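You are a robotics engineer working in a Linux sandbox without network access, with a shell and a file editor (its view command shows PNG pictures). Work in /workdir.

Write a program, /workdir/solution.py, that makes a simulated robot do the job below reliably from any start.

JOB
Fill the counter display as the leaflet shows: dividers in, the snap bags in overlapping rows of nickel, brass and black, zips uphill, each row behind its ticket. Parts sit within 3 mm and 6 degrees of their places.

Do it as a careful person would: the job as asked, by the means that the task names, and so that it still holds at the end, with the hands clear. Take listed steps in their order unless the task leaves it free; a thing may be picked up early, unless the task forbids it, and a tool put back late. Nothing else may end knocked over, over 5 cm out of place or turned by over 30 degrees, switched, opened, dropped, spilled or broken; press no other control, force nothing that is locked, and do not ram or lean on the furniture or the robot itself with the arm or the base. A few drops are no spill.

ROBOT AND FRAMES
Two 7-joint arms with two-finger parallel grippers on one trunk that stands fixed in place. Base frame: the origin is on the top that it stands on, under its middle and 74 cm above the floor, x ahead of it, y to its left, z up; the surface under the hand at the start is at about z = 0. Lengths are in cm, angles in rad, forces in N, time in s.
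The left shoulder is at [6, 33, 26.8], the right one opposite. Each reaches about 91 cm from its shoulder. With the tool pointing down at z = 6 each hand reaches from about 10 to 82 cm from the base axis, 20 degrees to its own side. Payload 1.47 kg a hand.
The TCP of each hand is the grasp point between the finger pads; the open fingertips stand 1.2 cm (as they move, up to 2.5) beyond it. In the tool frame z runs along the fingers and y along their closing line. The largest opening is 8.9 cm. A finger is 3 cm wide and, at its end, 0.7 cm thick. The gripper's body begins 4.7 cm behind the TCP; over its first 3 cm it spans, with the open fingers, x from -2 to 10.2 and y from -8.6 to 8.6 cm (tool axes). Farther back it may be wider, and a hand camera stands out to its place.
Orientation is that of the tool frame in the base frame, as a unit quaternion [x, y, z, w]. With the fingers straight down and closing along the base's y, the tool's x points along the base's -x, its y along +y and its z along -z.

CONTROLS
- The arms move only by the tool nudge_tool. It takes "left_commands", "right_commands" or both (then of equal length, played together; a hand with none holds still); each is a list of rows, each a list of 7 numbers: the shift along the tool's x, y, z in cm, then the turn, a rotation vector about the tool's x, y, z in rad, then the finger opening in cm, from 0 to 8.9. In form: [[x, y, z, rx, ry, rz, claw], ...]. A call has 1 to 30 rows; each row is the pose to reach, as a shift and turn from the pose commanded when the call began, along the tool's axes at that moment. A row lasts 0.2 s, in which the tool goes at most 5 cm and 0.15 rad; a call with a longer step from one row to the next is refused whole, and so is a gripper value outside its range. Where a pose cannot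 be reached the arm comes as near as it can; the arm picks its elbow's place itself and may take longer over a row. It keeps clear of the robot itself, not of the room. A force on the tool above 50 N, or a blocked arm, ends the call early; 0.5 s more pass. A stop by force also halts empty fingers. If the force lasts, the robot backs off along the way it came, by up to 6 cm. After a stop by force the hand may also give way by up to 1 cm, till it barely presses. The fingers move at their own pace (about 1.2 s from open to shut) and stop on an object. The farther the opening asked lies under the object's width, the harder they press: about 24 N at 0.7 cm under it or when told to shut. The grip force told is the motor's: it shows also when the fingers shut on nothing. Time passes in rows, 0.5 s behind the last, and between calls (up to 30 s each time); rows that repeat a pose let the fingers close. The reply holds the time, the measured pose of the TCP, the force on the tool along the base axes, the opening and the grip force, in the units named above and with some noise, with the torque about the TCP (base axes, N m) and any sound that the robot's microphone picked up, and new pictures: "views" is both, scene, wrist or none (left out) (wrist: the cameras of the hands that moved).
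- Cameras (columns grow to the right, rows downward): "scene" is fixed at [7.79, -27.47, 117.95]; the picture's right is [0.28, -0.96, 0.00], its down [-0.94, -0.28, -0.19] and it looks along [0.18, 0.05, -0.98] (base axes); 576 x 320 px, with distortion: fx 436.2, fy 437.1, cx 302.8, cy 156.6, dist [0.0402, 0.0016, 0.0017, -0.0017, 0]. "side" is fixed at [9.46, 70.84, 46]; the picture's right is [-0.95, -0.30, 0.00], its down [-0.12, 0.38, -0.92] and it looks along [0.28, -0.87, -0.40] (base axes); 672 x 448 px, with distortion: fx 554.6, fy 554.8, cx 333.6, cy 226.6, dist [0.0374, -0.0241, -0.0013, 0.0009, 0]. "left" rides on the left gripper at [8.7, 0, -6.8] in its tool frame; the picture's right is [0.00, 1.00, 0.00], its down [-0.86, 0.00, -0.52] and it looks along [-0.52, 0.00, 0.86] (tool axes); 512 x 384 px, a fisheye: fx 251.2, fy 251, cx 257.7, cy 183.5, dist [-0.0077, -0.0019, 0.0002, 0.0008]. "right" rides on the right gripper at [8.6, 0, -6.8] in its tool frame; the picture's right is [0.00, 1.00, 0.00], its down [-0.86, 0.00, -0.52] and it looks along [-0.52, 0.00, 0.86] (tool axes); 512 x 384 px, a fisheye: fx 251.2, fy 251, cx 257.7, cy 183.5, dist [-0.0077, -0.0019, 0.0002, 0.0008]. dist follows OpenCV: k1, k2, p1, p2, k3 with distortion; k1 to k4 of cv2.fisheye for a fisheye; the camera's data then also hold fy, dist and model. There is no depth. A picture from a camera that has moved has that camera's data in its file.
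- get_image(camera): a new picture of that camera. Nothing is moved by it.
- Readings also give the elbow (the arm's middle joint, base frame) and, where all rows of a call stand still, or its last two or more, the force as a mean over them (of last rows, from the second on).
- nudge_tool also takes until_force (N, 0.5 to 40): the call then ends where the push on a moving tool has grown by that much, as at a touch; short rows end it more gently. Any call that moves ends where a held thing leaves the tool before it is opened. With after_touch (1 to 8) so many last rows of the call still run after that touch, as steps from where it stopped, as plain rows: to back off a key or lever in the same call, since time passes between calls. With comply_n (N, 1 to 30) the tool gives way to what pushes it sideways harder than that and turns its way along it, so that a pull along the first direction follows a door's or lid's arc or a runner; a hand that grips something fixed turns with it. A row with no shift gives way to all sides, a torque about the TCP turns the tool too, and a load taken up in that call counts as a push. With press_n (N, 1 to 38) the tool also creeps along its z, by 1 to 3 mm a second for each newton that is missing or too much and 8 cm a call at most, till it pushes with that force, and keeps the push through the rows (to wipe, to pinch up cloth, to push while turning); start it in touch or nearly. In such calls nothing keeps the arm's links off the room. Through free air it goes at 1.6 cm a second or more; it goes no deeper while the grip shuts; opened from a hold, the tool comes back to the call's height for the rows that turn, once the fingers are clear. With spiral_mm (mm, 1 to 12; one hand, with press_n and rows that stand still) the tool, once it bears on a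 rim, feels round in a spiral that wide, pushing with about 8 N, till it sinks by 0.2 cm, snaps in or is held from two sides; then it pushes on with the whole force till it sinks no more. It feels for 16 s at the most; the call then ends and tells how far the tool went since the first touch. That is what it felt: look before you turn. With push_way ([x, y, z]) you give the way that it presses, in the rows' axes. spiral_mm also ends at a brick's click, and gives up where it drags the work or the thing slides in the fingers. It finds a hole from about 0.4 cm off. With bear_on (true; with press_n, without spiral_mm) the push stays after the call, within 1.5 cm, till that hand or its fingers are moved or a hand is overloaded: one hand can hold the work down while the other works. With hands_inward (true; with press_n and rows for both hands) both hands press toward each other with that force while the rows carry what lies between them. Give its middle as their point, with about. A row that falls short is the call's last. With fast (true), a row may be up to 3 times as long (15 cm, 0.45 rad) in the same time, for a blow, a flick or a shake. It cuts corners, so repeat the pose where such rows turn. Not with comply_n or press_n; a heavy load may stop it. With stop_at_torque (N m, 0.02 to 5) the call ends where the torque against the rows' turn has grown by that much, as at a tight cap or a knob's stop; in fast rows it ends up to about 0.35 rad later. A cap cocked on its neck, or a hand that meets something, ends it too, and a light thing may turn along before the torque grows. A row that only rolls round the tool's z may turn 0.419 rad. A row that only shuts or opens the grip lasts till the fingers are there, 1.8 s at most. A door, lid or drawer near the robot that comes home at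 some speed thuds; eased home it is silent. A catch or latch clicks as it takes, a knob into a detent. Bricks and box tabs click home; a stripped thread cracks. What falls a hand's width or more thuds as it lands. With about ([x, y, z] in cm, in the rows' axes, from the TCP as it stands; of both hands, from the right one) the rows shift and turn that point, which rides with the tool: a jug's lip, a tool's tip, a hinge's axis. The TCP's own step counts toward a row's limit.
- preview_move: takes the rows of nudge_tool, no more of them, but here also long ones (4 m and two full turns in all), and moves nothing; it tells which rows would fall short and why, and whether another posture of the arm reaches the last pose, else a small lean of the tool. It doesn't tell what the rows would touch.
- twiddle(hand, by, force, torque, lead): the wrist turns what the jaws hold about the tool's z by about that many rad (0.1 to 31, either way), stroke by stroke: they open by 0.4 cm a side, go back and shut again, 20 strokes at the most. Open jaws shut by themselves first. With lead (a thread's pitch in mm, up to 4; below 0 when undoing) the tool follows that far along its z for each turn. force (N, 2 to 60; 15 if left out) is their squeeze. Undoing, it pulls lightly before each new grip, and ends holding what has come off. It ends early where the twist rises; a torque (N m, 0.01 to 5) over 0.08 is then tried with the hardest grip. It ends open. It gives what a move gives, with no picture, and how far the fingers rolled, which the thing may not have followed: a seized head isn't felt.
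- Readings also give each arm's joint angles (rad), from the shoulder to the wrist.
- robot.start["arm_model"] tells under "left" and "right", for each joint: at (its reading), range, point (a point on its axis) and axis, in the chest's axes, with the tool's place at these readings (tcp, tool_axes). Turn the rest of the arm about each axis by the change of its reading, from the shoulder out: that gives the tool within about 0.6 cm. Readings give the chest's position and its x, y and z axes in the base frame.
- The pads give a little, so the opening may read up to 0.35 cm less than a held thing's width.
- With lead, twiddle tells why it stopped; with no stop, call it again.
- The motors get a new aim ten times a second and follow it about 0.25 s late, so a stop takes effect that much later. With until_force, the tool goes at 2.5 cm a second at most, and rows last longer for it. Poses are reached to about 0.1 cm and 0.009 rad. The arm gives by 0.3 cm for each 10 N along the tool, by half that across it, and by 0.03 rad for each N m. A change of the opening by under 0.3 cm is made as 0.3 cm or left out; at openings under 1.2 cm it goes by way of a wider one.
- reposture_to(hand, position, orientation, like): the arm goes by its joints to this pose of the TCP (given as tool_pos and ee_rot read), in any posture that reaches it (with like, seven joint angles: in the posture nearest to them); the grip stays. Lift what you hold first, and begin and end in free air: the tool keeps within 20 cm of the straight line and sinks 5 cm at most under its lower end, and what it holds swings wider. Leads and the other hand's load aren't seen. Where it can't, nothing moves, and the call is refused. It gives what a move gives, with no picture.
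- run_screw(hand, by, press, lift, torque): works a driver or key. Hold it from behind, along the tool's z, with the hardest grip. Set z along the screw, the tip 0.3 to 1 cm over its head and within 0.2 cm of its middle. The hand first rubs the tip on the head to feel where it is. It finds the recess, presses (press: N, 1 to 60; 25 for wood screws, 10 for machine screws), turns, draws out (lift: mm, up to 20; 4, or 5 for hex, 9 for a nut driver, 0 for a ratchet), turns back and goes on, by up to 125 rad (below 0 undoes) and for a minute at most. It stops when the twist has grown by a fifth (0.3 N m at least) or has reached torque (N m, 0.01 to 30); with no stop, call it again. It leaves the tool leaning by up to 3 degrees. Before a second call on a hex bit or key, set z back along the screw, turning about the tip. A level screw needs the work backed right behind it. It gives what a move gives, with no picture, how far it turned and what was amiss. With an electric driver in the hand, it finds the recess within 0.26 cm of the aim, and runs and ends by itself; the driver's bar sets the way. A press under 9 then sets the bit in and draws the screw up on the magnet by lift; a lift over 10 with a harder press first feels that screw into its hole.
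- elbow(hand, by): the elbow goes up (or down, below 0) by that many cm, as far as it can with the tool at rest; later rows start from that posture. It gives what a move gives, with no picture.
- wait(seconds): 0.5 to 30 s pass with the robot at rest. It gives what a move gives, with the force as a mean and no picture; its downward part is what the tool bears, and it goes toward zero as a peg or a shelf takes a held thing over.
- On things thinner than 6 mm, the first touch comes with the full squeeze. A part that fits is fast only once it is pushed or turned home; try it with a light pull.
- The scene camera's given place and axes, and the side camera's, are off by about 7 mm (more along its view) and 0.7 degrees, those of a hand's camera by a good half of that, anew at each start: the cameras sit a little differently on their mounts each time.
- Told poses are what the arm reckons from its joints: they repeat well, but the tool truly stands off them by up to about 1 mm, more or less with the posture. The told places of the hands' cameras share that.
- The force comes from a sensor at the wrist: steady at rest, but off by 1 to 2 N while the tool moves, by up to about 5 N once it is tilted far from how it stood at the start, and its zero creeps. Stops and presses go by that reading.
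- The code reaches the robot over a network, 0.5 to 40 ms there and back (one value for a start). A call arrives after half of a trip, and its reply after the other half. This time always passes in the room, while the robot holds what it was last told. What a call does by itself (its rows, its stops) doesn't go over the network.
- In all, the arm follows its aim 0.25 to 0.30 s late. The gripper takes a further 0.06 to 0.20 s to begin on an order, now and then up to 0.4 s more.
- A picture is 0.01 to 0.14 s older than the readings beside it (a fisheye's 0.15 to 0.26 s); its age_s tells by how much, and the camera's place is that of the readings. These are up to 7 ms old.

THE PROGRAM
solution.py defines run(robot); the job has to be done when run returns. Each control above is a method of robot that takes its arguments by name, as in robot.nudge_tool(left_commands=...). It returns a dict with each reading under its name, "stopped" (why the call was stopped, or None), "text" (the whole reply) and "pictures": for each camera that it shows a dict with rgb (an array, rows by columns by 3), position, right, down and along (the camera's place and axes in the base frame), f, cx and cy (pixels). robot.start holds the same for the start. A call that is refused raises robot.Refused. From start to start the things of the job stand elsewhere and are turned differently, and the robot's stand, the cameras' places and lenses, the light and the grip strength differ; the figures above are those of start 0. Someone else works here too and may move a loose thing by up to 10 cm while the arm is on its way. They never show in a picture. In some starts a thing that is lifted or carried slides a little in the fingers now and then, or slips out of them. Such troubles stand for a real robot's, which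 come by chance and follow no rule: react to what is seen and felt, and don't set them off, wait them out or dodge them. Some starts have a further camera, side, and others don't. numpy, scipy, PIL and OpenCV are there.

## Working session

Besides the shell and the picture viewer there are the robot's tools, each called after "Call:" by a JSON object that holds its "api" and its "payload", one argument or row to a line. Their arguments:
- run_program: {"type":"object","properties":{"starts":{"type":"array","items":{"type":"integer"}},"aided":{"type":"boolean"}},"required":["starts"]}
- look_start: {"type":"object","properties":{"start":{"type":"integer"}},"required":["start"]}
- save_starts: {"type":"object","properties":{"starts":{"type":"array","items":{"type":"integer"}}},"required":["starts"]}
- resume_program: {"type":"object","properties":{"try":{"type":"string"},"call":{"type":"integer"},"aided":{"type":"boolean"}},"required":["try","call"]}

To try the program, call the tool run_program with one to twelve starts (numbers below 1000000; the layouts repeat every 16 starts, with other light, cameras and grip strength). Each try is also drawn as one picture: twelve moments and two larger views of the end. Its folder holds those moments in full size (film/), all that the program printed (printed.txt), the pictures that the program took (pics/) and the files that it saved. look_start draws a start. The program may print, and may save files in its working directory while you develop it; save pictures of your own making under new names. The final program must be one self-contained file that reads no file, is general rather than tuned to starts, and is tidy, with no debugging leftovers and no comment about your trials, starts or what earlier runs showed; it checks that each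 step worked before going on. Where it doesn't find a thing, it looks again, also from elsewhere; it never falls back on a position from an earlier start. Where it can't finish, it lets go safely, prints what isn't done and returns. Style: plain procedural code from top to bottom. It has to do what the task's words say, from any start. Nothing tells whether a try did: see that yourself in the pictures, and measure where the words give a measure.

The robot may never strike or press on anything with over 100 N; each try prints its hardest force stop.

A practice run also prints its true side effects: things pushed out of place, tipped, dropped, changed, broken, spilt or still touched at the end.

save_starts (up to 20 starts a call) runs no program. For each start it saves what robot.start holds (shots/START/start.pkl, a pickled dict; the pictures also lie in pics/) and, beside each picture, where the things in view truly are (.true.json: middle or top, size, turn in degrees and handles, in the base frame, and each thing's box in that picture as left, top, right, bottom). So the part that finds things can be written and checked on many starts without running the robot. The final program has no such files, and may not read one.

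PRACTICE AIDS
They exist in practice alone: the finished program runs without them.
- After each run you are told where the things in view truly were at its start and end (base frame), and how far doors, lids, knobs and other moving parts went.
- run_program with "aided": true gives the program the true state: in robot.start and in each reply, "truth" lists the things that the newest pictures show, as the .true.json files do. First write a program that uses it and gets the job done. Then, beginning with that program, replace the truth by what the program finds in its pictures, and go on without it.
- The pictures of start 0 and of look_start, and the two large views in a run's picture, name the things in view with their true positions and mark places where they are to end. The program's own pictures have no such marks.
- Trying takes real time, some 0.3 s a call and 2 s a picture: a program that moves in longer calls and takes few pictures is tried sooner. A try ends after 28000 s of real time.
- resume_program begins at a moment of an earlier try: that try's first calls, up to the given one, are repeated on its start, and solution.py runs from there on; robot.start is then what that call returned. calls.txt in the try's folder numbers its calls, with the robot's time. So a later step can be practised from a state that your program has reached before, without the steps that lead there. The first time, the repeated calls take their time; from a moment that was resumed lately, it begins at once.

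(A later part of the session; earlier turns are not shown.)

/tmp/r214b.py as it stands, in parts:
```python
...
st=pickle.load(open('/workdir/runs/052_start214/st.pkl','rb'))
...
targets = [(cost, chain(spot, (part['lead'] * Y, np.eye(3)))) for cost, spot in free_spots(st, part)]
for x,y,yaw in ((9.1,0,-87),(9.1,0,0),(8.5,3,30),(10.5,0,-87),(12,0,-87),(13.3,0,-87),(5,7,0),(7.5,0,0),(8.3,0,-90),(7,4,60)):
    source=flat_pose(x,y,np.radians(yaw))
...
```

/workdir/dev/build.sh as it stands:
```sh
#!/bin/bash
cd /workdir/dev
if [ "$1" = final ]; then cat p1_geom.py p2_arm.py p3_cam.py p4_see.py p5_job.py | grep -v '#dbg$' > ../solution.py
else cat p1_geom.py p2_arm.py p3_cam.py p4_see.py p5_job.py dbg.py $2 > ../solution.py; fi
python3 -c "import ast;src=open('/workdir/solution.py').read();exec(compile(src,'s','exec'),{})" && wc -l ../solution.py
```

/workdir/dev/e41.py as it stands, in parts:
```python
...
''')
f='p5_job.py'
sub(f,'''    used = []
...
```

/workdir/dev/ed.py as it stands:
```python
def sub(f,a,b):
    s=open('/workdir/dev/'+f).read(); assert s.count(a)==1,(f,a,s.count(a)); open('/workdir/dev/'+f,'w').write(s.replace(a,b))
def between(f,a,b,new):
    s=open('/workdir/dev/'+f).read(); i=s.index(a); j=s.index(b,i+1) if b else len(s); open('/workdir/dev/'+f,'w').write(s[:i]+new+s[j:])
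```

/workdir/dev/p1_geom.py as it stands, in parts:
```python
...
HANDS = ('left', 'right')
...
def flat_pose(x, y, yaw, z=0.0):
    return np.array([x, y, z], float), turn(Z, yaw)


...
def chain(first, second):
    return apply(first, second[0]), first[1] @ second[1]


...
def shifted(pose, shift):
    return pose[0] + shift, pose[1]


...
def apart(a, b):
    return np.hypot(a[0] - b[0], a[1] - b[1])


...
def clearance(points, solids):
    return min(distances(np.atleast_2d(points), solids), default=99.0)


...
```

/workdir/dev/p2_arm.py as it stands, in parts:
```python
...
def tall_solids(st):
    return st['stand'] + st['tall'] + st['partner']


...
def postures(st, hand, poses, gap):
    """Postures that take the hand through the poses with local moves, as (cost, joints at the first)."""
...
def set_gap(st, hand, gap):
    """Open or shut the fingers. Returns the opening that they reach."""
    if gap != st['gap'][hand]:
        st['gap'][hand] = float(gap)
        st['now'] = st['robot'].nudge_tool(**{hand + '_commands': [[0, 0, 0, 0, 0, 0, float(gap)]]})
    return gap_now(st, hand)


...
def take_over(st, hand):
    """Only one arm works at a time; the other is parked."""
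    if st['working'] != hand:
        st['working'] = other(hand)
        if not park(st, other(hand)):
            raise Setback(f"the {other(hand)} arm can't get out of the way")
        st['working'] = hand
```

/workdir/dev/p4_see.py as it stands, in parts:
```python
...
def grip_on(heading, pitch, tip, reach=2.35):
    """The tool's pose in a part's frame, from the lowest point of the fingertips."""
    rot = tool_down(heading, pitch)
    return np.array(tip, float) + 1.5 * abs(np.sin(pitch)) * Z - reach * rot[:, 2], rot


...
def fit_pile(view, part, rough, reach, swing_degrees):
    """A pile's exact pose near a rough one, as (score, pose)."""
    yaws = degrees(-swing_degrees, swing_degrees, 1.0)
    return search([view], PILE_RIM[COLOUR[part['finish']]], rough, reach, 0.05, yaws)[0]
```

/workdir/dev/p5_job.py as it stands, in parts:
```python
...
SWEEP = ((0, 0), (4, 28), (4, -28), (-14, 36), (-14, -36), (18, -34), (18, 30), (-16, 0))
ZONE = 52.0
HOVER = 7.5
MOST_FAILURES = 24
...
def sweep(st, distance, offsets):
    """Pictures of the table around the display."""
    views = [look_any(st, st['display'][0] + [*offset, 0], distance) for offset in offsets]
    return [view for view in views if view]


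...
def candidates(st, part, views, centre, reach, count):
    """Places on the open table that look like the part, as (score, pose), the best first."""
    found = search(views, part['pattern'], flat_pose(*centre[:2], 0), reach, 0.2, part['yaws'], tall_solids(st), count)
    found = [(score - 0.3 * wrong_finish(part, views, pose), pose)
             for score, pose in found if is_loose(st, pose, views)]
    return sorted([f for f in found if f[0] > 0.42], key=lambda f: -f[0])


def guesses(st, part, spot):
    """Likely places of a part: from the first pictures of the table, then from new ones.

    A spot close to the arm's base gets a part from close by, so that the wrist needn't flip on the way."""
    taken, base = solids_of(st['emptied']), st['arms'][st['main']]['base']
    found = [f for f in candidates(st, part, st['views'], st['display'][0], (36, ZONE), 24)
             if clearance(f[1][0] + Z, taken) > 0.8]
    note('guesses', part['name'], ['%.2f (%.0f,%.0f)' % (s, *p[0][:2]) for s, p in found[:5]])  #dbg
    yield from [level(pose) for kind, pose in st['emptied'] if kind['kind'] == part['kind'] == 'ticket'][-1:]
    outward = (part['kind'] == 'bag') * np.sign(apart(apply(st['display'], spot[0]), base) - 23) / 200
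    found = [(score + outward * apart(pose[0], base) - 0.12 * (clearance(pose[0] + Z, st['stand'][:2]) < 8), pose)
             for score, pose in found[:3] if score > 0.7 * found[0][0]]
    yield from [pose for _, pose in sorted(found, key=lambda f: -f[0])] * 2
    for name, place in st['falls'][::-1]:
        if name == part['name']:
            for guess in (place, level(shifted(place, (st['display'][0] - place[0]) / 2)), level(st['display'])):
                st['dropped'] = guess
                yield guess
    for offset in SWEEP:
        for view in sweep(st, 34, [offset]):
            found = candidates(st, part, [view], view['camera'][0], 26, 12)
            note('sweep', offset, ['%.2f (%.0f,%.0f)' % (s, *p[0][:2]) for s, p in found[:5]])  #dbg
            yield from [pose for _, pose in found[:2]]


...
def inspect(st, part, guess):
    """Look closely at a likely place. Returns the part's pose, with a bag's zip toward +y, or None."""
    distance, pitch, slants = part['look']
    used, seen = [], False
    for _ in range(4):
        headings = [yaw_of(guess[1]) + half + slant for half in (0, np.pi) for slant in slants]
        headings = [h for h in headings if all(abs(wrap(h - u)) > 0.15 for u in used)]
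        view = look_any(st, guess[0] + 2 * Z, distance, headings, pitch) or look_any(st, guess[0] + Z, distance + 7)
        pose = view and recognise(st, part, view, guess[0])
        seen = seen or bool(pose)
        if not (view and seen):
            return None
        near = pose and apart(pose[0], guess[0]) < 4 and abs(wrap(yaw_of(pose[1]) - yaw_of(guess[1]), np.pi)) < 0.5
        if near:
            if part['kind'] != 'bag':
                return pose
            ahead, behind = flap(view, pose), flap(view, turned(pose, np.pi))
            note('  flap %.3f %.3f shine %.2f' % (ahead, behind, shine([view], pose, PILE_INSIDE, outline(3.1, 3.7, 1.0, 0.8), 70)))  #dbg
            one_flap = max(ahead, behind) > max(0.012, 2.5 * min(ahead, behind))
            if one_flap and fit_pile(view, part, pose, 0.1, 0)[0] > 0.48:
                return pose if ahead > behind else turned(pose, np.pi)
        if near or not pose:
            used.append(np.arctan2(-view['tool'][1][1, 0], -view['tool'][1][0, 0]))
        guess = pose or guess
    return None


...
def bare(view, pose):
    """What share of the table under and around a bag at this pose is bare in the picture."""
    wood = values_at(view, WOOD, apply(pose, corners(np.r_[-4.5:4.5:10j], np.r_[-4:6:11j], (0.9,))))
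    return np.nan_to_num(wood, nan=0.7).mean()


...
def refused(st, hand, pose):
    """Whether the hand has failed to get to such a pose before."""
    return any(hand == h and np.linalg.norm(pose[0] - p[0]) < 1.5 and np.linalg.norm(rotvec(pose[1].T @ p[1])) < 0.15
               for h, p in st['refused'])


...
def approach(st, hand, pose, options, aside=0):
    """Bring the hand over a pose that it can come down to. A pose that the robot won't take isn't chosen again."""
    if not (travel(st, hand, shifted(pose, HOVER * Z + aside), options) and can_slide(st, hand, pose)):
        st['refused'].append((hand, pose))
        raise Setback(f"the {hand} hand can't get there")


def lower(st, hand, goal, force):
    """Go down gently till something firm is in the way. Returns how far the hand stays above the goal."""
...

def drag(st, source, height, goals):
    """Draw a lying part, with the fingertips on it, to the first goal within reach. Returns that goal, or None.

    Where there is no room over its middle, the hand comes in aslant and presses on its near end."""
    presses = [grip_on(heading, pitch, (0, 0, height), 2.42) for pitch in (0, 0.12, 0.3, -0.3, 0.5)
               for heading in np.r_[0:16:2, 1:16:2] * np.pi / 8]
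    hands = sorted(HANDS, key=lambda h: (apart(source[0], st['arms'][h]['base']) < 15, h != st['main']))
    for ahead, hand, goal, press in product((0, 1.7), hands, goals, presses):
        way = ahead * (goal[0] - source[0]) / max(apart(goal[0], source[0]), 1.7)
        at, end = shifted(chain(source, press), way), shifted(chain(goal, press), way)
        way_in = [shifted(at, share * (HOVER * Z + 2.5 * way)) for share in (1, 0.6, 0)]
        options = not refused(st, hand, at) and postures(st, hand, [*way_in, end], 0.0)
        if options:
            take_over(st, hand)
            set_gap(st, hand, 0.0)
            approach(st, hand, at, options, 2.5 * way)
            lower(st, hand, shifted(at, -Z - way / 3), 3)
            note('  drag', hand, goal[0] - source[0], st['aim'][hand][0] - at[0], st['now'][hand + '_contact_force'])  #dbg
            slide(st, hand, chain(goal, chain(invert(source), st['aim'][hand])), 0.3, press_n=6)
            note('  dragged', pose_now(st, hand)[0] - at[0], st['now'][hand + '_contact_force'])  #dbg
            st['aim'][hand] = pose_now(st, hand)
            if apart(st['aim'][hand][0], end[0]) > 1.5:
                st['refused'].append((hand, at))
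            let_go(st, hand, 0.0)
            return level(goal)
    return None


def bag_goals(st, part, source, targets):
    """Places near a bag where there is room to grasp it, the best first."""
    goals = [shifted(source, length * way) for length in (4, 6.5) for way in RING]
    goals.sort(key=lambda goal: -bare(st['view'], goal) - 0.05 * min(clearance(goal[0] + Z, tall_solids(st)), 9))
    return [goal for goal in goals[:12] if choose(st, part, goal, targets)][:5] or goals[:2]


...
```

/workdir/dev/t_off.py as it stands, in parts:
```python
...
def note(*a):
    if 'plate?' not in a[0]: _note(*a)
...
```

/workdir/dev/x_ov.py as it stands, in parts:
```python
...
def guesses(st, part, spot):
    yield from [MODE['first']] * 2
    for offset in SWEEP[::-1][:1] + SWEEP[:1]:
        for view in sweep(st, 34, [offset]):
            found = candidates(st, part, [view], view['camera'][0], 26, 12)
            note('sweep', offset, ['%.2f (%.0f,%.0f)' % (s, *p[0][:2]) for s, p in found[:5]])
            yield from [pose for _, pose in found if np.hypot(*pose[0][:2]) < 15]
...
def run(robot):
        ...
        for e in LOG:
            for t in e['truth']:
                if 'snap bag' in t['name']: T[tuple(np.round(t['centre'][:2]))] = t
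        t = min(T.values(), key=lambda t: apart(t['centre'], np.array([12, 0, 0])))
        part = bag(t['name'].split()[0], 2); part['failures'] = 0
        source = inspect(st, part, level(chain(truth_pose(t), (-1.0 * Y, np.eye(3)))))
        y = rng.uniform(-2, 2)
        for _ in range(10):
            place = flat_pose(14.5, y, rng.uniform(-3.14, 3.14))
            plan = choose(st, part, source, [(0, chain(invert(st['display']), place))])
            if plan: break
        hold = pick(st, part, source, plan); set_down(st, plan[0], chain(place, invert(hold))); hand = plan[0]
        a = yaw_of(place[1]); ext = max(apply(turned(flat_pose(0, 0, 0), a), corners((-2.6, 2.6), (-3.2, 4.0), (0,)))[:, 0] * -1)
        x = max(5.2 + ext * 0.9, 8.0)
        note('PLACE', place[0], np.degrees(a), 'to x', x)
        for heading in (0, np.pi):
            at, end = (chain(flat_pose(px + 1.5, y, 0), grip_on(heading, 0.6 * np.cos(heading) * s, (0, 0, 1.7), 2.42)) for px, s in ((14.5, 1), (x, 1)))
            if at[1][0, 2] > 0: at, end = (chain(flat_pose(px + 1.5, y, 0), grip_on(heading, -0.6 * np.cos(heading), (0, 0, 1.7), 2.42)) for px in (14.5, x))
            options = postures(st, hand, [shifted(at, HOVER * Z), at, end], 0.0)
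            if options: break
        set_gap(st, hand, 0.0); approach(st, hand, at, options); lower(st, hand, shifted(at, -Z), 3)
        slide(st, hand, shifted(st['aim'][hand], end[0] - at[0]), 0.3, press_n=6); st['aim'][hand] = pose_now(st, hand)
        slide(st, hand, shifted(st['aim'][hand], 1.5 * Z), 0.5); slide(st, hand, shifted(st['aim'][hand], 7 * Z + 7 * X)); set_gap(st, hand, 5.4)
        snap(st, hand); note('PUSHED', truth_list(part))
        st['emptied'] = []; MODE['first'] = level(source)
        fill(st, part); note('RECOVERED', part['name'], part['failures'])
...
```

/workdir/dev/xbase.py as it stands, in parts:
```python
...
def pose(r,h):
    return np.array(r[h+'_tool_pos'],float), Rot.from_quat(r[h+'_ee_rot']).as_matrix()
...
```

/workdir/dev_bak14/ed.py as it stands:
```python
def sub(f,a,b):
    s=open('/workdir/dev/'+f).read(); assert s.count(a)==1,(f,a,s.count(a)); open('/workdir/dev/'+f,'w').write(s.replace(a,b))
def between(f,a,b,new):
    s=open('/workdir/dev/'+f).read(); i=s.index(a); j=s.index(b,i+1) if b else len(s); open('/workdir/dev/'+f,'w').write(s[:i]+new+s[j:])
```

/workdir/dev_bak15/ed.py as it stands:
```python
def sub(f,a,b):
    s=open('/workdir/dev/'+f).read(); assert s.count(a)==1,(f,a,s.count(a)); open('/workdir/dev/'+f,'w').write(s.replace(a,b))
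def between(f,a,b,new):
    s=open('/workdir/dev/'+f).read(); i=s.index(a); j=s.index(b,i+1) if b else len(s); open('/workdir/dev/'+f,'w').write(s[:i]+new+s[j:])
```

```bash
cd /workdir/runs; for s in 22 43 36 45 62; do echo == $s; sed -n '/PLACE/,$p' 053_start$s/notes.txt | grep -v "route\|REFUSED" | cut -c1-170 | head -34; done
```

```text
== 22
[8|69] PLACE [14.50  0.20  0.00] -109.67781689472633 to x 8.699760740145958
[8|81]   lower short 0.55 [0.0, -0.5, 0.6]
[8|82]   lower short 0.42 [-0.3, -0.6, 0.0]
[9|91] PUSHED [([9.0, 0.0, 0.9], -110.0, 1), ([28.0, 19.9, 0.9], -95.0, 1), ([17.0, -48.2, 0.9], -105.0, 1)]
[10|93]   pile 0.64 [ 11.12 -11.91   0.00] err [10.46  6.06] 37.5
[11|95]   pile 0.64 [ 11.10 -11.89   0.00] err [10.46  6.04] 38.0
[12|98] sweep (-16, 0) ['0.66 (11,-12)']
[13|101] sweep (0, 0) ['0.68 (47,2)', '0.67 (11,-12)']
[13|101] GAVE UP no black bag can be found and brought to its place
== 43
[8|66] PLACE [14.50 -1.36  0.00] -133.4932136964067 to x 8.8998616361244
[8|78]   lower short 0.82 [-0.5, 0.8, 0.4]
[8|79]   lower short 0.78 [-0.1, 0.5, 0.6]
[9|88] PUSHED [([9.0, -2.1, 0.9], -128.0, 1), ([37.7, 7.2, 0.9], -93.0, 1), ([16.1, -58.6, 0.9], -84.0, 1)]
[10|90]   pile 0.24 [ 8.28 -1.39  0.00] err [-0.12 -1.01] -62.0
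[11|97]   pile 0.40 [ 8.16 -1.28  0.00] err [-0.13 -1.17] -5.0
[12|108]   pile 0.40 [ 8.57 -2.16  0.00] err [ 0.31 -0.30] -5.5
[12|108]   flap -0.005 0.057 shine 1.29
[13|115]   pile 0.60 [21.12  7.60  0.00] err [-15.11   3.58] 38.0
[14|129]   pile 0.24 [ 8.43 -1.59  0.00] err [-0.05 -0.76] -68.5
[15|136]   pile 0.39 [ 8.33 -1.39  0.00] err [-0.15 -0.96] -3.0
[16|149]   pile 0.41 [ 8.78 -2.41  0.00] err [0.38 0.02] -7.0
[16|149]   flap -0.007 0.026 shine 1.09
[17|156]   pile 0.64 [21.13  7.60  0.00] err [-15.11   3.58] 38.0
[18|168] sweep (-16, 0) ['0.75 (9,-2)', '0.58 (-9,-20)', '0.58 (-9,-23)', '0.58 (-10,-31)', '0.55 (-10,-14)']
[19|175]   pile 0.37 [ 8.84 -2.03  0.00] err [ 0.04 -0.17] -6.0
[19|175]   flap -0.010 0.032 shine 1.04
[20|189]   pile 0.65 [21.19  7.62  0.00] err [-15.16   3.63] 36.5
[21|200]   pile 0.37 [ 8.21 -1.38  0.00] err [-0.08 -1.06] -5.0
[21|200]   flap -0.013 0.019 shine 1.27
[22|203]   pile 0.37 [ 8.63 -1.75  0.00] err [-0.05 -0.51] -5.0
[22|203]   flap -0.022 0.080 shine 1.18
[23|212]   pile 0.34 [ -9.70 -15.26   0.00] err [21.88 -6.64] -51.0
[24|223]   pile 0.34 [ -9.65 -19.11   0.00] err [24.88 -4.23] -51.0
[24|223]   flap 0.000 0.101 shine 1.00
[25|231]   pile 0.34 [ -9.60 -15.61   0.00] err [22.09 -6.34] -51.0
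[25|231]   flap 0.324 0.011 shine 1.05
[26|239]   pile 0.64 [-10.26 -27.10   0.00] err [31.56  0.21] 38.5
[27|255] sweep (0, 0) []
[27|255] GAVE UP no nickel bag can be found and brought to its place
== 36
[8|69] PLACE [14.50 -1.48  0.00] -55.0390880218947 to x 8.901145157954494
[8|80]   lower short 1.00 [0.4, 0.2, 0.4]
[8|81]   lower short 1.00 [0.2, 0.2, 0.9]
[9|93] PUSHED [([8.3, 0.3, 0.9], -15.0, 1), ([44.6, 19.2, 0.9], -77.0, 1), ([17.5, -46.4, 0.9], -91.0, 1)]
[10|95]   pile 0.37 [17.74 -2.13  0.00] err [9.75 0.09] -73.5
[11|97]   pile 0.54 [ 8.09 -0.53  0.00] err [ 0.01 -0.86] 3.0
[12|103]   pile 0.48 [ 8.08 -1.18  0.00] err [ 0.17 -1.49] 0.5
[12|103]   flap -0.006 0.043 shine 0.65
[13|105]   pile 0.48 [ 8.09 -1.18  0.00] err [ 0.18 -1.49] 0.0
[13|105]   flap -0.001 0.038 shine 0.65
[14|113]   pile 0.36 [17.79 -2.12  0.00] err [9.79 0.12] -71.0
[15|116]   pile 0.53 [ 8.09 -0.53  0.00] err [ 0.01 -0.86] 3.0
[16|122]   pile 0.47 [ 8.06 -1.18  0.00] err [ 0.15 -1.49] 0.5
[16|122]   flap -0.004 0.026 shine 0.68
[17|124]   pile 0.48 [ 8.10 -1.20  0.00] err [ 0.20 -1.50] -0.5
[17|124]   flap -0.003 0.029 shine 0.62
[18|128] sweep (-16, 0) ['0.67 (18,-2)', '0.46 (-8,-9)']
[20|138] sweep (0, 0) ['0.51 (18,-2)']
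[20|138] GAVE UP no black bag can be found and brought to its place
== 45
[8|67] PLACE [14.50 -1.11  0.00] -104.50587345440768 to x 8.574312711251846
[8|78]   lower short 1.30 [0.1, -0.5, 1.1]
[8|80]   lower short 1.31 [0.1, -0.1, 0.8]
[9|89] PUSHED [([8.8, -1.1, 0.9], -103.0, 1), ([40.2, 17.8, 0.9], -90.0, 1), ([20.2, -47.6, 0.9], -86.0, 1)]
[12|96] sweep (-16, 0) ['0.74 (20,-47)', '0.66 (22,-1)', '0.57 (8,-1)']
[13|105]   pile 0.49 [ 8.51 -0.71  0.00] err [-0.31 -0.37] -0.5
[13|105]   flap -0.001 0.076 shine 0.52
[14|118]   pile 0.50 [ 8.32 -1.00  0.00] err [ 0.01 -0.49] 2.5
[14|118]   flap -0.010 0.066 shine 0.45
[14|127]   lower short 0.66 [0.1, -0.1, -0.2]
[14|128]   lower short 0.62 [-0.1, 0.1, -0.4]
[14|128]   drag right [4.60 4.60 0.00] [-0.16 -0.11 -0.38] [-0.1, 0.1, -0.4]
[14|133]   dragged [ 3.88  4.33 -1.68] [-3.1, -2.7, 6.9]
[15|140]   pile 0.46 [9.73 0.64 0.00] err [-0.00 -0.59] 0.0
[16|151]   pile 0.60 [9.48 1.24 0.00] err [-0.54 -0.97] 2.5
[16|151]   flap -0.015 0.083 shine 0.48
[16|168]   lower short 0.52 [0.3, 0.1, 0.1]
[16|169]   lower short 0.50 [0.4, 0.4, 0.0]
[16|169]   drag right [2.49 6.01 0.00] [ 0.01 -0.19 -0.50] [0.4, 0.4, 0.0]
[16|174]   dragged [ 1.99  5.56 -1.68] [-1.3, -3.9, 6.7]
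[17|182]   pile 0.64 [9.17 1.12 0.00] err [ 0.02 -1.08] 2.5
[18|195]   pile 0.61 [9.48 1.64 0.00] err [-0.58 -0.94] 3.5
[18|195]   flap -0.008 0.066 shine 0.47
[18|214]   lower short 0.52 [0.2, 0.3, 0.0]
[18|215]   lower short 0.48 [0.3, 0.1, 0.5]
[18|215]   drag right [2.49 6.01 0.00] [-0.04 -0.26 -0.52] [0.3, 0.1, 0.5]
[18|220]   dragged [ 2.27  5.23 -1.69] [-2.3, -4.9, 9.4]
[19|228]   pile 0.66 [9.30 1.22 0.00] err [ 0.03 -1.05] 1.5
[20|240]   pile 0.62 [9.58 1.76 0.00] err [-0.57 -0.96] 3.5
[20|240]   flap -0.010 0.066 shine 0.47
[20|264]   lower short 0.52 [0.1, 0.0, -0.1]
[20|265]   lower short 0.47 [0.5, 0.0, -0.2]
[20|265]   drag right [2.49 6.01 0.00] [-0.05 -0.27 -0.53] [0.5, 0.0, -0.2]
[20|270]   dragged [ 2.18  5.23 -1.69] [-1.9, -4.6, 8.3]
== 62
[8|66] PLACE [14.50 -1.25  0.00] -135.72556529714788 to x 8.885966168308826
[8|78]   lower short 0.88 [0.2, 0.3, 0.0]
[8|79]   lower short 0.65 [0.2, 0.0, 1.4]
[9|89] PUSHED [([8.6, -1.5, 0.9], -142.0, 1), ([36.9, -2.2, 0.9], -81.0, 1), ([24.4, -40.1, 0.9], -84.0, 1)]
[10|91]   pile 0.32 [18.64  7.24  0.00] err [-13.29  -0.71] -14.0
[11|93]   pile 0.66 [ 8.23 -0.67  0.00] err [-0.22 -0.89] 1.5
[12|106]   pile 0.58 [ 8.05 -1.22  0.00] err [ 0.26 -0.57] -0.5
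[12|106]   flap -0.005 0.049 shine 0.94
[12|128]   lower short 0.52 [0.2, 0.2, 0.9]
[12|129]   lower short 0.25 [0.5, 0.8, 0.5]
[12|129]   drag right [ 2.49 -6.01  0.00] [-0.10  0.43 -0.75] [0.5, 0.8, 0.5]
[12|134]   dragged [ 1.88 -5.38 -1.49] [-0.7, 2.4, 8.6]
[13|141]   pile 0.69 [ 9.15 -4.24  0.00] err [-0.06 -1.02] 1.5
[13|141]   flap 0.015 0.068 shine 0.76
[13|153]   lower short 0.91 [0.0, 0.6, 1.0]
[13|154]   lower short 0.91 [-0.3, 0.3, 1.1]
[13|154]   drag right [-2.49 -6.01  0.00] [ 0.02  0.02 -0.09] [-0.3, 0.3, 1.1]
[13|159]   dragged [-2.38 -5.82 -0.19] [-0.2, 2.0, 4.8]
[14|167]   pile 0.71 [ 6.87 -9.57  0.00] err [-0.05 -0.98] 2.5
[14|167]   flap -0.011 0.057 shine 0.82
[18|194] calibrated left 4 [-0.36 -0.00 -0.56 -0.00 -0.01 -0.00] [ 29.93 -20.59   0.00] -86.00930949485578
[18|194] brass bag at [ 6.87 -9.57  0.00] plan left [ 0.00 -0.19 -0.98] [1.50 0.16 0.00 2.21 0.13 0.93 0.51]
[19|200]   pile 0.65 [ 6.99 -9.73  0.00] err [-0.06 -0.78] 1.5
[19|206]   gripped 4.84 18.0 [0.7, 0.1, 1.2]
[20|212]   display 1.00 2 [ 29.86 -20.55   0.03] -85.92
[21|220]   display 1.00 2 [ 29.86 -20.55   0.05] -85.95
[21|220]   misfit 0.39 [-0.15  0.60  0.00] 1.0 0.65
[21|220]   TRUE [-0.14  6.53  3.20] yaw 1 tilt 23
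[21|220] RECOVERED brass bag 2
```

```bash
cd /workdir/dev; cat > e42.py <<'E'
from ed import *
f='p5_job.py'
sub(f,'''    for offset in SWEEP:
        for view in sweep(st, 34, [offset]):
            found = candidates(st, part, [view], view['camera'][0], 26, 12)
''','''    for offset in (*SWEEP, UNDER_POST - st['display'][0][:2]):
        for view in sweep(st, 34, [offset]):
            found = candidates(st, part, [view], view['camera'][0], 26, 12)
''')
sub(f,'''ZONE = 52.0
''','''UNDER_POST = np.array([9.0, 0.0])
ZONE = 52.0
''')
sub(f,'''            if one_flap and fit_pile(view, part, pose, 0.1, 0)[0] > 0.48:
''','''            against_post = np.hypot(*pose[0][:2]) < 10.5
            if one_flap and fit_pile(view, part, pose, 0.1, 0)[0] > (0.33 if against_post else 0.48):
''')
between(f,'def drag(','            note(\'  drag\', hand','''def drag(st, source, height, goals):
    """Draw a lying part, with the fingertips on it, to the first goal within reach. Returns that goal, or None.

    Where there is no room over its middle, the hand comes in aslant and presses nearer to its end."""
    presses = [grip_on(heading, pitch, (0, 0, height), 2.42) for pitch in (0, 0.12, 0.3, -0.3, 0.5, 0.7)
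               for heading in np.r_[0:16:2, 1:16:2] * np.pi / 8]
    hands = sorted(HANDS, key=lambda h: (apart(source[0], st['arms'][h]['base']) < 15, h != st['main']))
    for (ahead, slant), hand, goal, press in product(((0, 0), (0.7, 5), (1.7, 5)), hands, goals, presses):
        way = (goal[0] - source[0]) / max(apart(goal[0], source[0]), 1.7)
        at, end = shifted(chain(source, press), ahead * way), shifted(chain(goal, press), ahead * way)
        way_in = [shifted(at, share * (HOVER * Z + slant * way)) for share in (1, 0.6, 0)]
        options = not refused(st, hand, at) and postures(st, hand, [*way_in, end], 0.0)
        if options:
            take_over(st, hand)
            set_gap(st, hand, 0.0)
            approach(st, hand, at, options, slant * way)
            lower(st, hand, shifted(at, -Z - slant / HOVER * way), 3)
''')
E
python e42.py; sed -n '/^def drag/,/^def bag_goals/p' p5_job.py | tail -16
python - <<'E'
s=open('/tmp/r214b.py').read()
s=s.replace("(0, 0.12, 0.3, -0.3, 0.5)","(0, 0.12, 0.3, -0.3, 0.5,0.7)").replace("for ahead, hand","for (ahead,slant), hand").replace("product((0, 1.7),","product(((0, 0), (0.7, 5), (1.7, 5)),").replace("2.5*way","slant*way/max(ahead,1e-9)").replace("(7,4,60))","(7,4,60),(8.3,-1,-103),(8.1,-1.2,-15))")
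open('/tmp/r214b.py','w').write(s)
E
python /tmp/r214b.py | cut -c1-220
```

```text
            take_over(st, hand)
            set_gap(st, hand, 0.0)
            approach(st, hand, at, options, slant * way)
            lower(st, hand, shifted(at, -Z - slant / HOVER * way), 3)
            note('  drag', hand, goal[0] - source[0], st['aim'][hand][0] - at[0], st['now'][hand + '_contact_force'])  #dbg
            slide(st, hand, chain(goal, chain(invert(source), st['aim'][hand])), 0.3, press_n=6)
            note('  dragged', pose_now(st, hand)[0] - at[0], st['now'][hand + '_contact_force'])  #dbg
            st['aim'][hand] = pose_now(st, hand)
            if apart(st['aim'][hand][0], end[0]) > 1.5:
                st['refused'].append((hand, at))
            let_go(st, hand, 0.0)
            return level(goal)
    return None


def bag_goals(st, part, source, targets):
(9.1, 0, -87) plan ('right', array([-0.  , -0.68, -0.73])) goals [[11.6, 6.0], [11.6, -6.0], [15.1, 2.5], [13.7, -4.6], [13.7, 4.6]] drag (0.7, 'right', array([15.1,  2.5,  0. ]), np.float64(4.71), 0.3) 1.1
(9.1, 0, 0) plan None goals [[9.1, 6.5], [11.6, 6.0], [13.7, 4.6], [15.6, 0.0], [15.1, 2.5]] drag (0.7, 'right', array([13.7,  4.6,  0. ]), np.float64(3.14), 0.3) 0.8
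(8.5, 3, 30) plan None goals [[8.5, 9.5], [11.0, 9.0], [13.1, 7.6], [6.0, 9.0]] drag (0.7, 'right', array([8.5, 9.5, 0. ]), np.float64(3.14), 0.5) 0.6
(10.5, 0, -87) plan ('right', array([ 0.  , -0.19, -0.98])) goals [[16.5, 2.5], [17.0, 0.0], [16.5, -2.5], [10.5, 6.5], [13.0, 6.0]] drag (0.7, 'right', array([16.5,  2.5,  0. ]), np.float64(4.71), 0.12) 1.1
(12, 0, -87) plan ('right', array([ 0.  , -0.19, -0.98])) goals [[18.0, 2.5], [18.5, 0.0], [18.0, -2.5], [16.6, 4.6], [16.6, -4.6]] drag (0, 'right', array([18. ,  2.5,  0. ]), np.float64(4.71), 0.12) 1.2
(13.3, 0, -87) plan ('right', array([ 0.  , -0.19, -0.98])) goals [[19.3, 2.5], [19.8, 0.0], [17.9, 4.6], [17.0, 1.5], [17.3, 0.0]] drag (0, 'right', array([19.3,  2.5,  0. ]), np.float64(4.71), 0) 1.3
(5, 7, 0) plan None goals [[9.6, 11.6], [2.5, 13.0], [6.5, 10.7], [5.0, 11.0], [8.7, 8.5]] drag (0, 'right', array([ 9.6, 11.6,  0. ]), np.float64(4.71), 0.12) 1.5
(7.5, 0, 0) plan None goals [[10.0, 6.0], [7.5, 6.5]] drag None 0.4
(8.3, 0, -90) plan ('right', array([-0.  , -0.68, -0.73])) goals [[10.8, 6.0], [10.8, -6.0], [12.9, 4.6], [14.8, 0.0], [12.9, -4.6]] drag (0.7, 'right', array([12.9,  4.6,  0. ]), np.float64(4.71), 0.5) 0.9
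(7, 4, 60) plan None goals [[7.0, 10.5], [9.5, 10.0], [4.5, 10.0]] drag (0.7, 'right', array([ 7. , 10.5,  0. ]), np.float64(2.75), 0.3) 0.5
(8.3, -1, -103) plan None goals [[10.8, -7.0], [12.9, -5.6], [14.3, -3.5], [14.8, -1.0], [14.3, 1.5]] drag (0.7, 'right', array([12.9, -5.6,  0. ]), np.float64(3.93), 0.5) 0.8
(8.1, -1.2, -15) plan None goals [[10.6, 4.8], [14.6, -1.2], [14.1, 1.3]] drag (0.7, 'right', array([14.6, -1.2,  0. ]), np.float64(2.36), 0.5) 0.4
```

```bash
cd /workdir/dev; cat > e43.py <<'E'
from ed import *
f='p5_job.py'
sub(f,'''    goals.sort(key=lambda goal: -bare(st['view'], goal) - 0.05 * min(clearance(goal[0] + Z, tall_solids(st)), 9))
''','''    goals.sort(key=lambda goal: -bare(st['view'], goal)
               - 0.05 * min(clearance(goal[0] + np.outer((1, 8), Z), tall_solids(st)), 9))
''')
f='x_ov.py'
sub(f,"for offset in SWEEP[::-1][:1] + SWEEP[:1]:","for offset in [UNDER_POST - st['display'][0][:2]]:")
sub(f,"place = flat_pose(14.5, y,","place = flat_pose(14.5 + _ / 5, y,")
sub(f,"for px, s in ((14.5, 1), (x, 1)))","for px, s in ((place[0][0], 1), (x, 1)))")
sub(f,"for px in (14.5, x))","for px in (place[0][0], x))")
E
python e43.py; grep -n "def clearance" -A4 p1_geom.py; python /tmp/r214b.py | cut -c1-220 | tail -4;  ./build.sh dev x_ov.py
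```

```text
108:def clearance(points, solids):
109-    return min(distances(np.atleast_2d(points), solids), default=99.0)
110-
111-
112-def hidden(eye, points, solids):
(8.3, 0, -90) plan ('right', array([-0.  , -0.68, -0.73])) goals [[14.8, 0.0], [14.3, 2.5], [14.3, -2.5], [12.9, 4.6], [12.9, -4.6]] drag (0.7, 'right', array([14.8,  0. ,  0. ]), np.float64(3.93), 0.5) 0.8
(7, 4, 60) plan None goals [[7.0, 10.5], [9.5, 10.0], [4.5, 10.0]] drag (0.7, 'right', array([ 7. , 10.5,  0. ]), np.float64(2.75), 0.3) 0.5
(8.3, -1, -103) plan None goals [[14.8, -1.0], [14.3, -3.5], [10.8, -7.0], [14.3, 1.5], [12.9, -5.6]] drag (0.7, 'right', array([14.8, -1. ,  0. ]), np.float64(3.93), 0.5) 0.7
(8.1, -1.2, -15) plan None goals [[14.6, -1.2], [14.1, 1.3], [10.6, 4.8], [8.1, 5.3]] drag (0.7, 'right', array([14.6, -1.2,  0. ]), np.float64(2.36), 0.5) 0.5
2075 ../solution.py
```

Call:
{"api": "run_program", "payload": {
  "starts": [22,43,36,45,62,31],
  "aided": true
}}

```text
start 22: the program ran to its end; ended at 185 s after 115 calls; force stops 0; side effects: none; picture: runs/054_start22/film.png
truly, at the start (base frame, cm): counter display middle [32.9, -18.0, 2.3], turned -89.0 degrees; nickel snap bag middle [12.1, -11.5, 0.9], turned -72.0 degrees; nickel snap bag middle [48.7, 1.6, 0.9], turned -103.0 degrees; nickel snap bag middle [16.7, -58.6, 0.9], turned -109.0 degrees; brass snap bag middle [12.7, 14.5, 0.9], turned 160.0 degrees; brass snap bag middle [36.4, 4.3, 0.9], turned -95.0 degrees; brass snap bag middle [17.5, -37.6, 0.9], turned 161.0 degrees; black snap bag middle [13.3, 3.2, 0.9], turned -85.0 degrees; black snap bag middle [28.0, 19.9, 0.9], turned -95.0 degrees; black snap bag middle [17.0, -48.2, 0.9], turned -105.0 degrees; row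 divider middle [42.6, -48.2, 2.7], turned -12.0 degrees; row divider middle [46.1, -48.9, 2.7], turned -12.0 degrees; nickel ticket middle [32.4, -56.8, 2.2], turned -90.0 degrees; brass ticket middle [32.5, -41.2, 2.2], turned -90.0 degrees; black ticket middle [32.4, -49.0, 2.2], turned -90.0 degrees; white snap cap middle [27.8, -72.6, 0.9], turned -90.0 degrees
truly, at the end (base frame, cm): counter display middle [32.9, -18.0, 2.3], turned -89.0 degrees; nickel snap bag middle [12.1, -11.5, 0.9], turned -72.0 degrees; nickel snap bag middle [48.7, 1.6, 0.9], turned -103.0 degrees; nickel snap bag middle [16.7, -58.6, 0.9], turned -109.0 degrees; brass snap bag middle [14.7, 18.3, 0.9], turned 145.0 degrees; brass snap bag middle [36.4, 4.3, 0.9], turned -95.0 degrees; brass snap bag middle [17.5, -37.6, 0.9], turned 161.0 degrees; black snap bag middle [39.5, -26.2, 3.2], turned -89.0 degrees; black snap bag middle [28.0, 19.9, 0.9], turned -95.0 degrees; black snap bag middle [17.0, -48.2, 0.9], turned -105.0 degrees; row divider middle [42.6, -48.2, 2.7], turned -12.0 degrees; row divider middle [46.1, -48.9, 2.7], turned -12.0 degrees; nickel ticket middle [32.4, -56.8, 2.2], turned -90.0 degrees; brass ticket middle [32.5, -41.2, 2.2], turned -90.0 degrees; black ticket middle [32.4, -49.0, 2.2], turned -90.0 degrees; counter display leaflet middle [63.5, -25.5, 13.3], turned -91.0 degrees
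real 305 s, 19 pictures, 1 done

start 43: the program ran to its end; ended at 189 s after 109 calls; force stops 0; side effects: none; picture: runs/054_start43/film.png
truly, at the start (base frame, cm): counter display middle [27.3, -20.2, 2.3], turned -84.0 degrees; nickel snap bag middle [13.3, -1.1, 0.9], turned -80.0 degrees; nickel snap bag middle [37.7, 7.2, 0.9], turned -93.0 degrees; nickel snap bag middle [16.1, -58.6, 0.9], turned -84.0 degrees; brass snap bag middle [18.3, 18.3, 0.9], turned 33.0 degrees; brass snap bag middle [30.3, -0.9, 0.9], turned -78.0 degrees; brass snap bag middle [23.8, -39.4, 0.9], turned -100.0 degrees; black snap bag middle [22.5, 7.1, 0.9], turned -90.0 degrees; black snap bag middle [42.9, 18.4, 0.9], turned -57.0 degrees; black snap bag middle [13.6, -48.2, 0.9], turned -70.0 degrees; row divider middle [47.1, -49.2, 2.7], turned -7.0 degrees; row divider middle [50.7, -49.7, 2.7], turned -7.0 degrees; nickel ticket middle [38.5, -55.6, 2.2], turned -77.0 degrees; brass ticket middle [35.0, -40.4, 2.2], turned -77.0 degrees; black ticket middle [36.8, -48.0, 2.2], turned -77.0 degrees; counter display leaflet middle [61.2, -15.0, 13.3], turned -87.0 degrees
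truly, at the end (base frame, cm): counter display middle [27.3, -20.2, 2.3], turned -84.0 degrees; nickel snap bag middle [33.1, -11.4, 3.2], turned -84.0 degrees; nickel snap bag middle [37.7, 7.2, 0.9], turned -93.0 degrees; nickel snap bag middle [16.1, -58.6, 0.9], turned -84.0 degrees; brass snap bag middle [18.3, 18.3, 0.9], turned 33.0 degrees; brass snap bag middle [30.3, -0.9, 0.9], turned -78.0 degrees; brass snap bag middle [23.8, -39.4, 0.9], turned -100.0 degrees; black snap bag middle [22.5, 7.1, 0.9], turned -90.0 degrees; black snap bag middle [42.9, 18.4, 0.9], turned -57.0 degrees; black snap bag middle [13.6, -48.2, 0.9], turned -70.0 degrees; row divider middle [47.1, -49.2, 2.7], turned -7.0 degrees; row divider middle [50.7, -49.7, 2.7], turned -7.0 degrees; nickel ticket middle [38.5, -55.6, 2.2], turned -77.0 degrees; brass ticket middle [35.0, -40.4, 2.2], turned -77.0 degrees; black ticket middle [36.8, -48.0, 2.2], turned -77.0 degrees; counter display leaflet middle [61.2, -15.0, 13.3], turned -87.0 degrees
real 293 s, 18 pictures, 1 done

start 36: the program ran to its end; ended at 132 s after 85 calls; force stops 0; side effects: none; picture: runs/054_start36/film.png
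truly, at the start (base frame, cm): counter display middle [27.5, -19.5, 2.3], turned 180.0 degrees; nickel snap bag middle [20.0, -1.9, 0.9], turned -87.0 degrees; nickel snap bag middle [37.9, 9.6, 0.9], turned -96.0 degrees; nickel snap bag middle [20.9, -57.5, 0.9], turned -82.0 degrees; brass snap bag middle [20.7, 20.1, 0.9], turned -74.0 degrees; brass snap bag middle [37.8, -2.3, 0.9], turned -75.0 degrees; brass snap bag middle [21.0, -37.5, 0.9], turned -63.0 degrees; black snap bag middle [13.1, 6.0, 0.9], turned -97.0 degrees; black snap bag middle [44.6, 19.2, 0.9], turned -77.0 degrees; black snap bag middle [17.5, -46.4, 0.9], turned -91.0 degrees; row divider middle [41.0, -46.3, 2.7], turned 11.0 degrees; row divider middle [44.6, -45.7, 2.7], turned 11.0 degrees; nickel ticket middle [32.6, -54.9, 2.2], turned -91.0 degrees; brass ticket middle [32.8, -39.3, 2.2], turned -91.0 degrees; black ticket middle [32.7, -47.1, 2.2], turned -91.0 degrees; counter display leaflet middle [61.8, -17.5, 13.3], turned -85.0 degrees
truly, at the end (base frame, cm): counter display middle [27.5, -19.5, 2.3], turned 180.0 degrees; nickel snap bag middle [13.2, -1.9, 0.9], turned -87.0 degrees; nickel snap bag middle [37.9, 9.6, 0.9], turned -96.0 degrees; nickel snap bag middle [20.9, -57.5, 0.9], turned -82.0 degrees; brass snap bag middle [20.7, 20.1, 0.9], turned -74.0 degrees; brass snap bag middle [37.8, -2.3, 0.9], turned -75.0 degrees; brass snap bag middle [21.0, -37.5, 0.9], turned -63.0 degrees; black snap bag middle [6.3, -2.9, 0.9], turned -177.0 degrees; black snap bag middle [44.6, 19.2, 0.9], turned -77.0 degrees; black snap bag middle [17.5, -46.4, 0.9], turned -91.0 degrees; row divider middle [41.0, -46.3, 2.7], turned 11.0 degrees; row divider middle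 [44.6, -45.7, 2.7], turned 11.0 degrees; nickel ticket middle [32.6, -54.9, 2.2], turned -91.0 degrees; brass ticket middle [32.8, -39.3, 2.2], turned -91.0 degrees; black ticket middle [32.7, -47.1, 2.2], turned -91.0 degrees; cloth fence middle [14.5, 83.0, 0.5], turned -90.0 degrees
real 216 s, 18 pictures, 0 done

start 45: the program ran to its end; ended at 177 s after 107 calls; force stops 0; side effects: none; picture: runs/054_start45/film.png
truly, at the start (base frame, cm): counter display middle [26.7, -21.3, 2.3], turned -95.0 degrees; nickel snap bag middle [22.8, -1.0, 0.9], turned -108.0 degrees; nickel snap bag middle [44.9, 9.7, 0.9], turned -84.0 degrees; nickel snap bag middle [13.3, -57.6, 0.9], turned -110.0 degrees; brass snap bag middle [23.8, 17.5, 0.9], turned -121.0 degrees; brass snap bag middle [34.4, 2.2, 0.9], turned 173.0 degrees; brass snap bag middle [20.5, -39.5, 0.9], turned -82.0 degrees; black snap bag middle [11.0, 5.5, 0.9], turned -76.0 degrees; black snap bag middle [40.2, 17.8, 0.9], turned -90.0 degrees; black snap bag middle [20.2, -47.6, 0.9], turned -86.0 degrees; row divider middle [40.7, -49.1, 2.7], turned -5.0 degrees; row divider middle [44.3, -49.4, 2.7], turned -5.0 degrees; nickel ticket middle [33.5, -55.8, 2.2], turned -90.0 degrees; brass ticket middle [33.5, -40.2, 2.2], turned -90.0 degrees; black ticket middle [33.5, -48.0, 2.2], turned -90.0 degrees; counter display leaflet middle [62.9, -26.7, 13.3], turned -97.0 degrees
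truly, at the end (base frame, cm): counter display middle [26.7, -21.3, 2.3], turned -95.0 degrees; nickel snap bag middle [23.8, -1.2, 0.9], turned -106.0 degrees; nickel snap bag middle [44.9, 9.7, 0.9], turned -84.0 degrees; nickel snap bag middle [13.3, -57.6, 0.9], turned -110.0 degrees; brass snap bag middle [23.8, 17.5, 0.9], turned -121.0 degrees; brass snap bag middle [34.4, 2.2, 0.9], turned 173.0 degrees; brass snap bag middle [20.5, -39.5, 0.9], turned -82.0 degrees; black snap bag middle [32.6, -30.0, 3.2], turned -94.0 degrees; black snap bag middle [40.2, 17.8, 0.9], turned -90.0 degrees; black snap bag middle [20.2, -47.6, 0.9], turned -86.0 degrees; row divider middle [40.7, -49.1, 2.7], turned -5.0 degrees; row divider middle [44.3, -49.4, 2.7], turned -5.0 degrees; nickel ticket middle [33.5, -55.8, 2.2], turned -90.0 degrees; brass ticket middle [33.5, -40.2, 2.2], turned -90.0 degrees; black ticket middle [33.5, -48.0, 2.2], turned -90.0 degrees; ticket rest middle [33.5, -48.0, 0.8], turned -90.0 degrees
real 271 s, 19 pictures, 1 done

start 62: the program ran to its end; ended at 224 s after 130 calls; force stops 0; side effects: none; picture: runs/054_start62/film.png
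truly, at the start (base frame, cm): counter display middle [29.9, -20.6, 2.3], turned -86.0 degrees; nickel snap bag middle [25.5, -0.7, 0.9], turned -37.0 degrees; nickel snap bag middle [36.8, 7.9, 0.9], turned -82.0 degrees; nickel snap bag middle [24.1, -58.1, 0.9], turned -108.0 degrees; brass snap bag middle [12.2, 5.5, 0.9], turned -70.0 degrees; brass snap bag middle [36.9, -2.2, 0.9], turned -81.0 degrees; brass snap bag middle [24.4, -40.1, 0.9], turned -84.0 degrees; black snap bag middle [24.8, 11.8, 0.9], turned -90.0 degrees; black snap bag middle [45.0, 19.4, 0.9], turned -87.0 degrees; black snap bag middle [22.7, -49.0, 0.9], turned -99.0 degrees; row divider middle [41.4, -50.1, 2.7], turned -2.0 degrees; row divider middle [45.0, -50.2, 2.7], turned -2.0 degrees; nickel ticket middle [33.6, -55.6, 2.2], turned -95.0 degrees; brass ticket middle [34.9, -40.1, 2.2], turned -95.0 degrees; black ticket middle [34.3, -47.9, 2.2], turned -95.0 degrees; counter display leaflet middle [62.9, -18.2, 13.3], turned -80.0 degrees
truly, at the end (base frame, cm): counter display middle [29.9, -20.6, 2.3], turned -86.0 degrees; nickel snap bag middle [25.5, -0.7, 0.9], turned -37.0 degrees; nickel snap bag middle [36.8, 7.9, 0.9], turned -82.0 degrees; nickel snap bag middle [24.1, -58.1, 0.9], turned -108.0 degrees; brass snap bag middle [36.4, -20.0, 3.2], turned -85.0 degrees; brass snap bag middle [36.9, -2.2, 0.9], turned -81.0 degrees; brass snap bag middle [24.4, -40.1, 0.9], turned -84.0 degrees; black snap bag middle [24.8, 11.8, 0.9], turned -90.0 degrees; black snap bag middle [45.0, 19.4, 0.9], turned -87.0 degrees; black snap bag middle [22.7, -49.0, 0.9], turned -99.0 degrees; row divider middle [41.4, -50.1, 2.7], turned -2.0 degrees; row divider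 middle [45.0, -50.2, 2.7], turned -2.0 degrees; nickel ticket middle [33.6, -55.6, 2.2], turned -95.0 degrees; brass ticket middle [34.9, -40.1, 2.2], turned -95.0 degrees; black ticket middle [34.3, -47.9, 2.2], turned -95.0 degrees; counter display leaflet middle [62.9, -18.2, 13.3], turned -80.0 degrees
real 374 s, 22 pictures, 1 done

start 31: the program ran to its end; ended at 205 s after 123 calls; force stops 0; side effects: none; picture: runs/054_start31/film.png
truly, at the start (base frame, cm): counter display middle [36.6, -20.2, 2.3], turned 15.0 degrees; nickel snap bag middle [12.4, -10.8, 0.9], turned 56.0 degrees; nickel snap bag middle [46.9, 9.4, 0.9], turned -81.0 degrees; nickel snap bag middle [20.0, -57.3, 0.9], turned -75.0 degrees; brass snap bag middle [15.5, 16.8, 0.9], turned -96.0 degrees; brass snap bag middle [27.2, -1.1, 0.9], turned -80.0 degrees; brass snap bag middle [24.8, -41.4, 0.9], turned -89.0 degrees; black snap bag middle [15.0, 4.4, 0.9], turned -56.0 degrees; black snap bag middle [27.6, 16.0, 0.9], turned 121.0 degrees; black snap bag middle [19.6, -48.9, 0.9], turned -85.0 degrees; row divider middle [40.4, -47.5, 2.7], turned -6.0 degrees; row divider middle [44.0, -47.9, 2.7], turned -6.0 degrees; nickel ticket middle [33.5, -55.8, 2.2], turned -90.0 degrees; brass ticket middle [33.5, -40.2, 2.2], turned -90.0 degrees; black ticket middle [33.5, -48.0, 2.2], turned -90.0 degrees; counter display leaflet middle [65.8, -16.5, 13.3], turned -95.0 degrees
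truly, at the end (base frame, cm): counter display middle [36.6, -20.2, 2.3], turned 15.0 degrees; nickel snap bag middle [12.4, -10.8, 0.9], turned 56.0 degrees; nickel snap bag middle [46.9, 9.4, 0.9], turned -81.0 degrees; nickel snap bag middle [20.0, -57.3, 0.9], turned -75.0 degrees; brass snap bag middle [15.5, 16.8, 0.9], turned -96.0 degrees; brass snap bag middle [27.2, -1.1, 0.9], turned -80.0 degrees; brass snap bag middle [24.8, -41.4, 0.9], turned -89.0 degrees; black snap bag middle [8.4, 1.8, 0.9], turned -34.0 degrees; black snap bag middle [42.9, -11.8, 3.2], turned 15.0 degrees; black snap bag middle [19.6, -48.9, 0.9], turned -85.0 degrees; row divider middle [40.4, -47.5, 2.7], turned -6.0 degrees; row divider middle [44.0, -47.9, 2.7], turned -6.0 degrees; nickel ticket middle [33.5, -55.8, 2.2], turned -90.0 degrees; brass ticket middle [33.5, -40.2, 2.2], turned -90.0 degrees; black ticket middle [33.5, -48.0, 2.2], turned -90.0 degrees; counter display leaflet middle [65.8, -16.5, 13.3], turned -95.0 degrees
real 329 s, 20 pictures, 1 done
```

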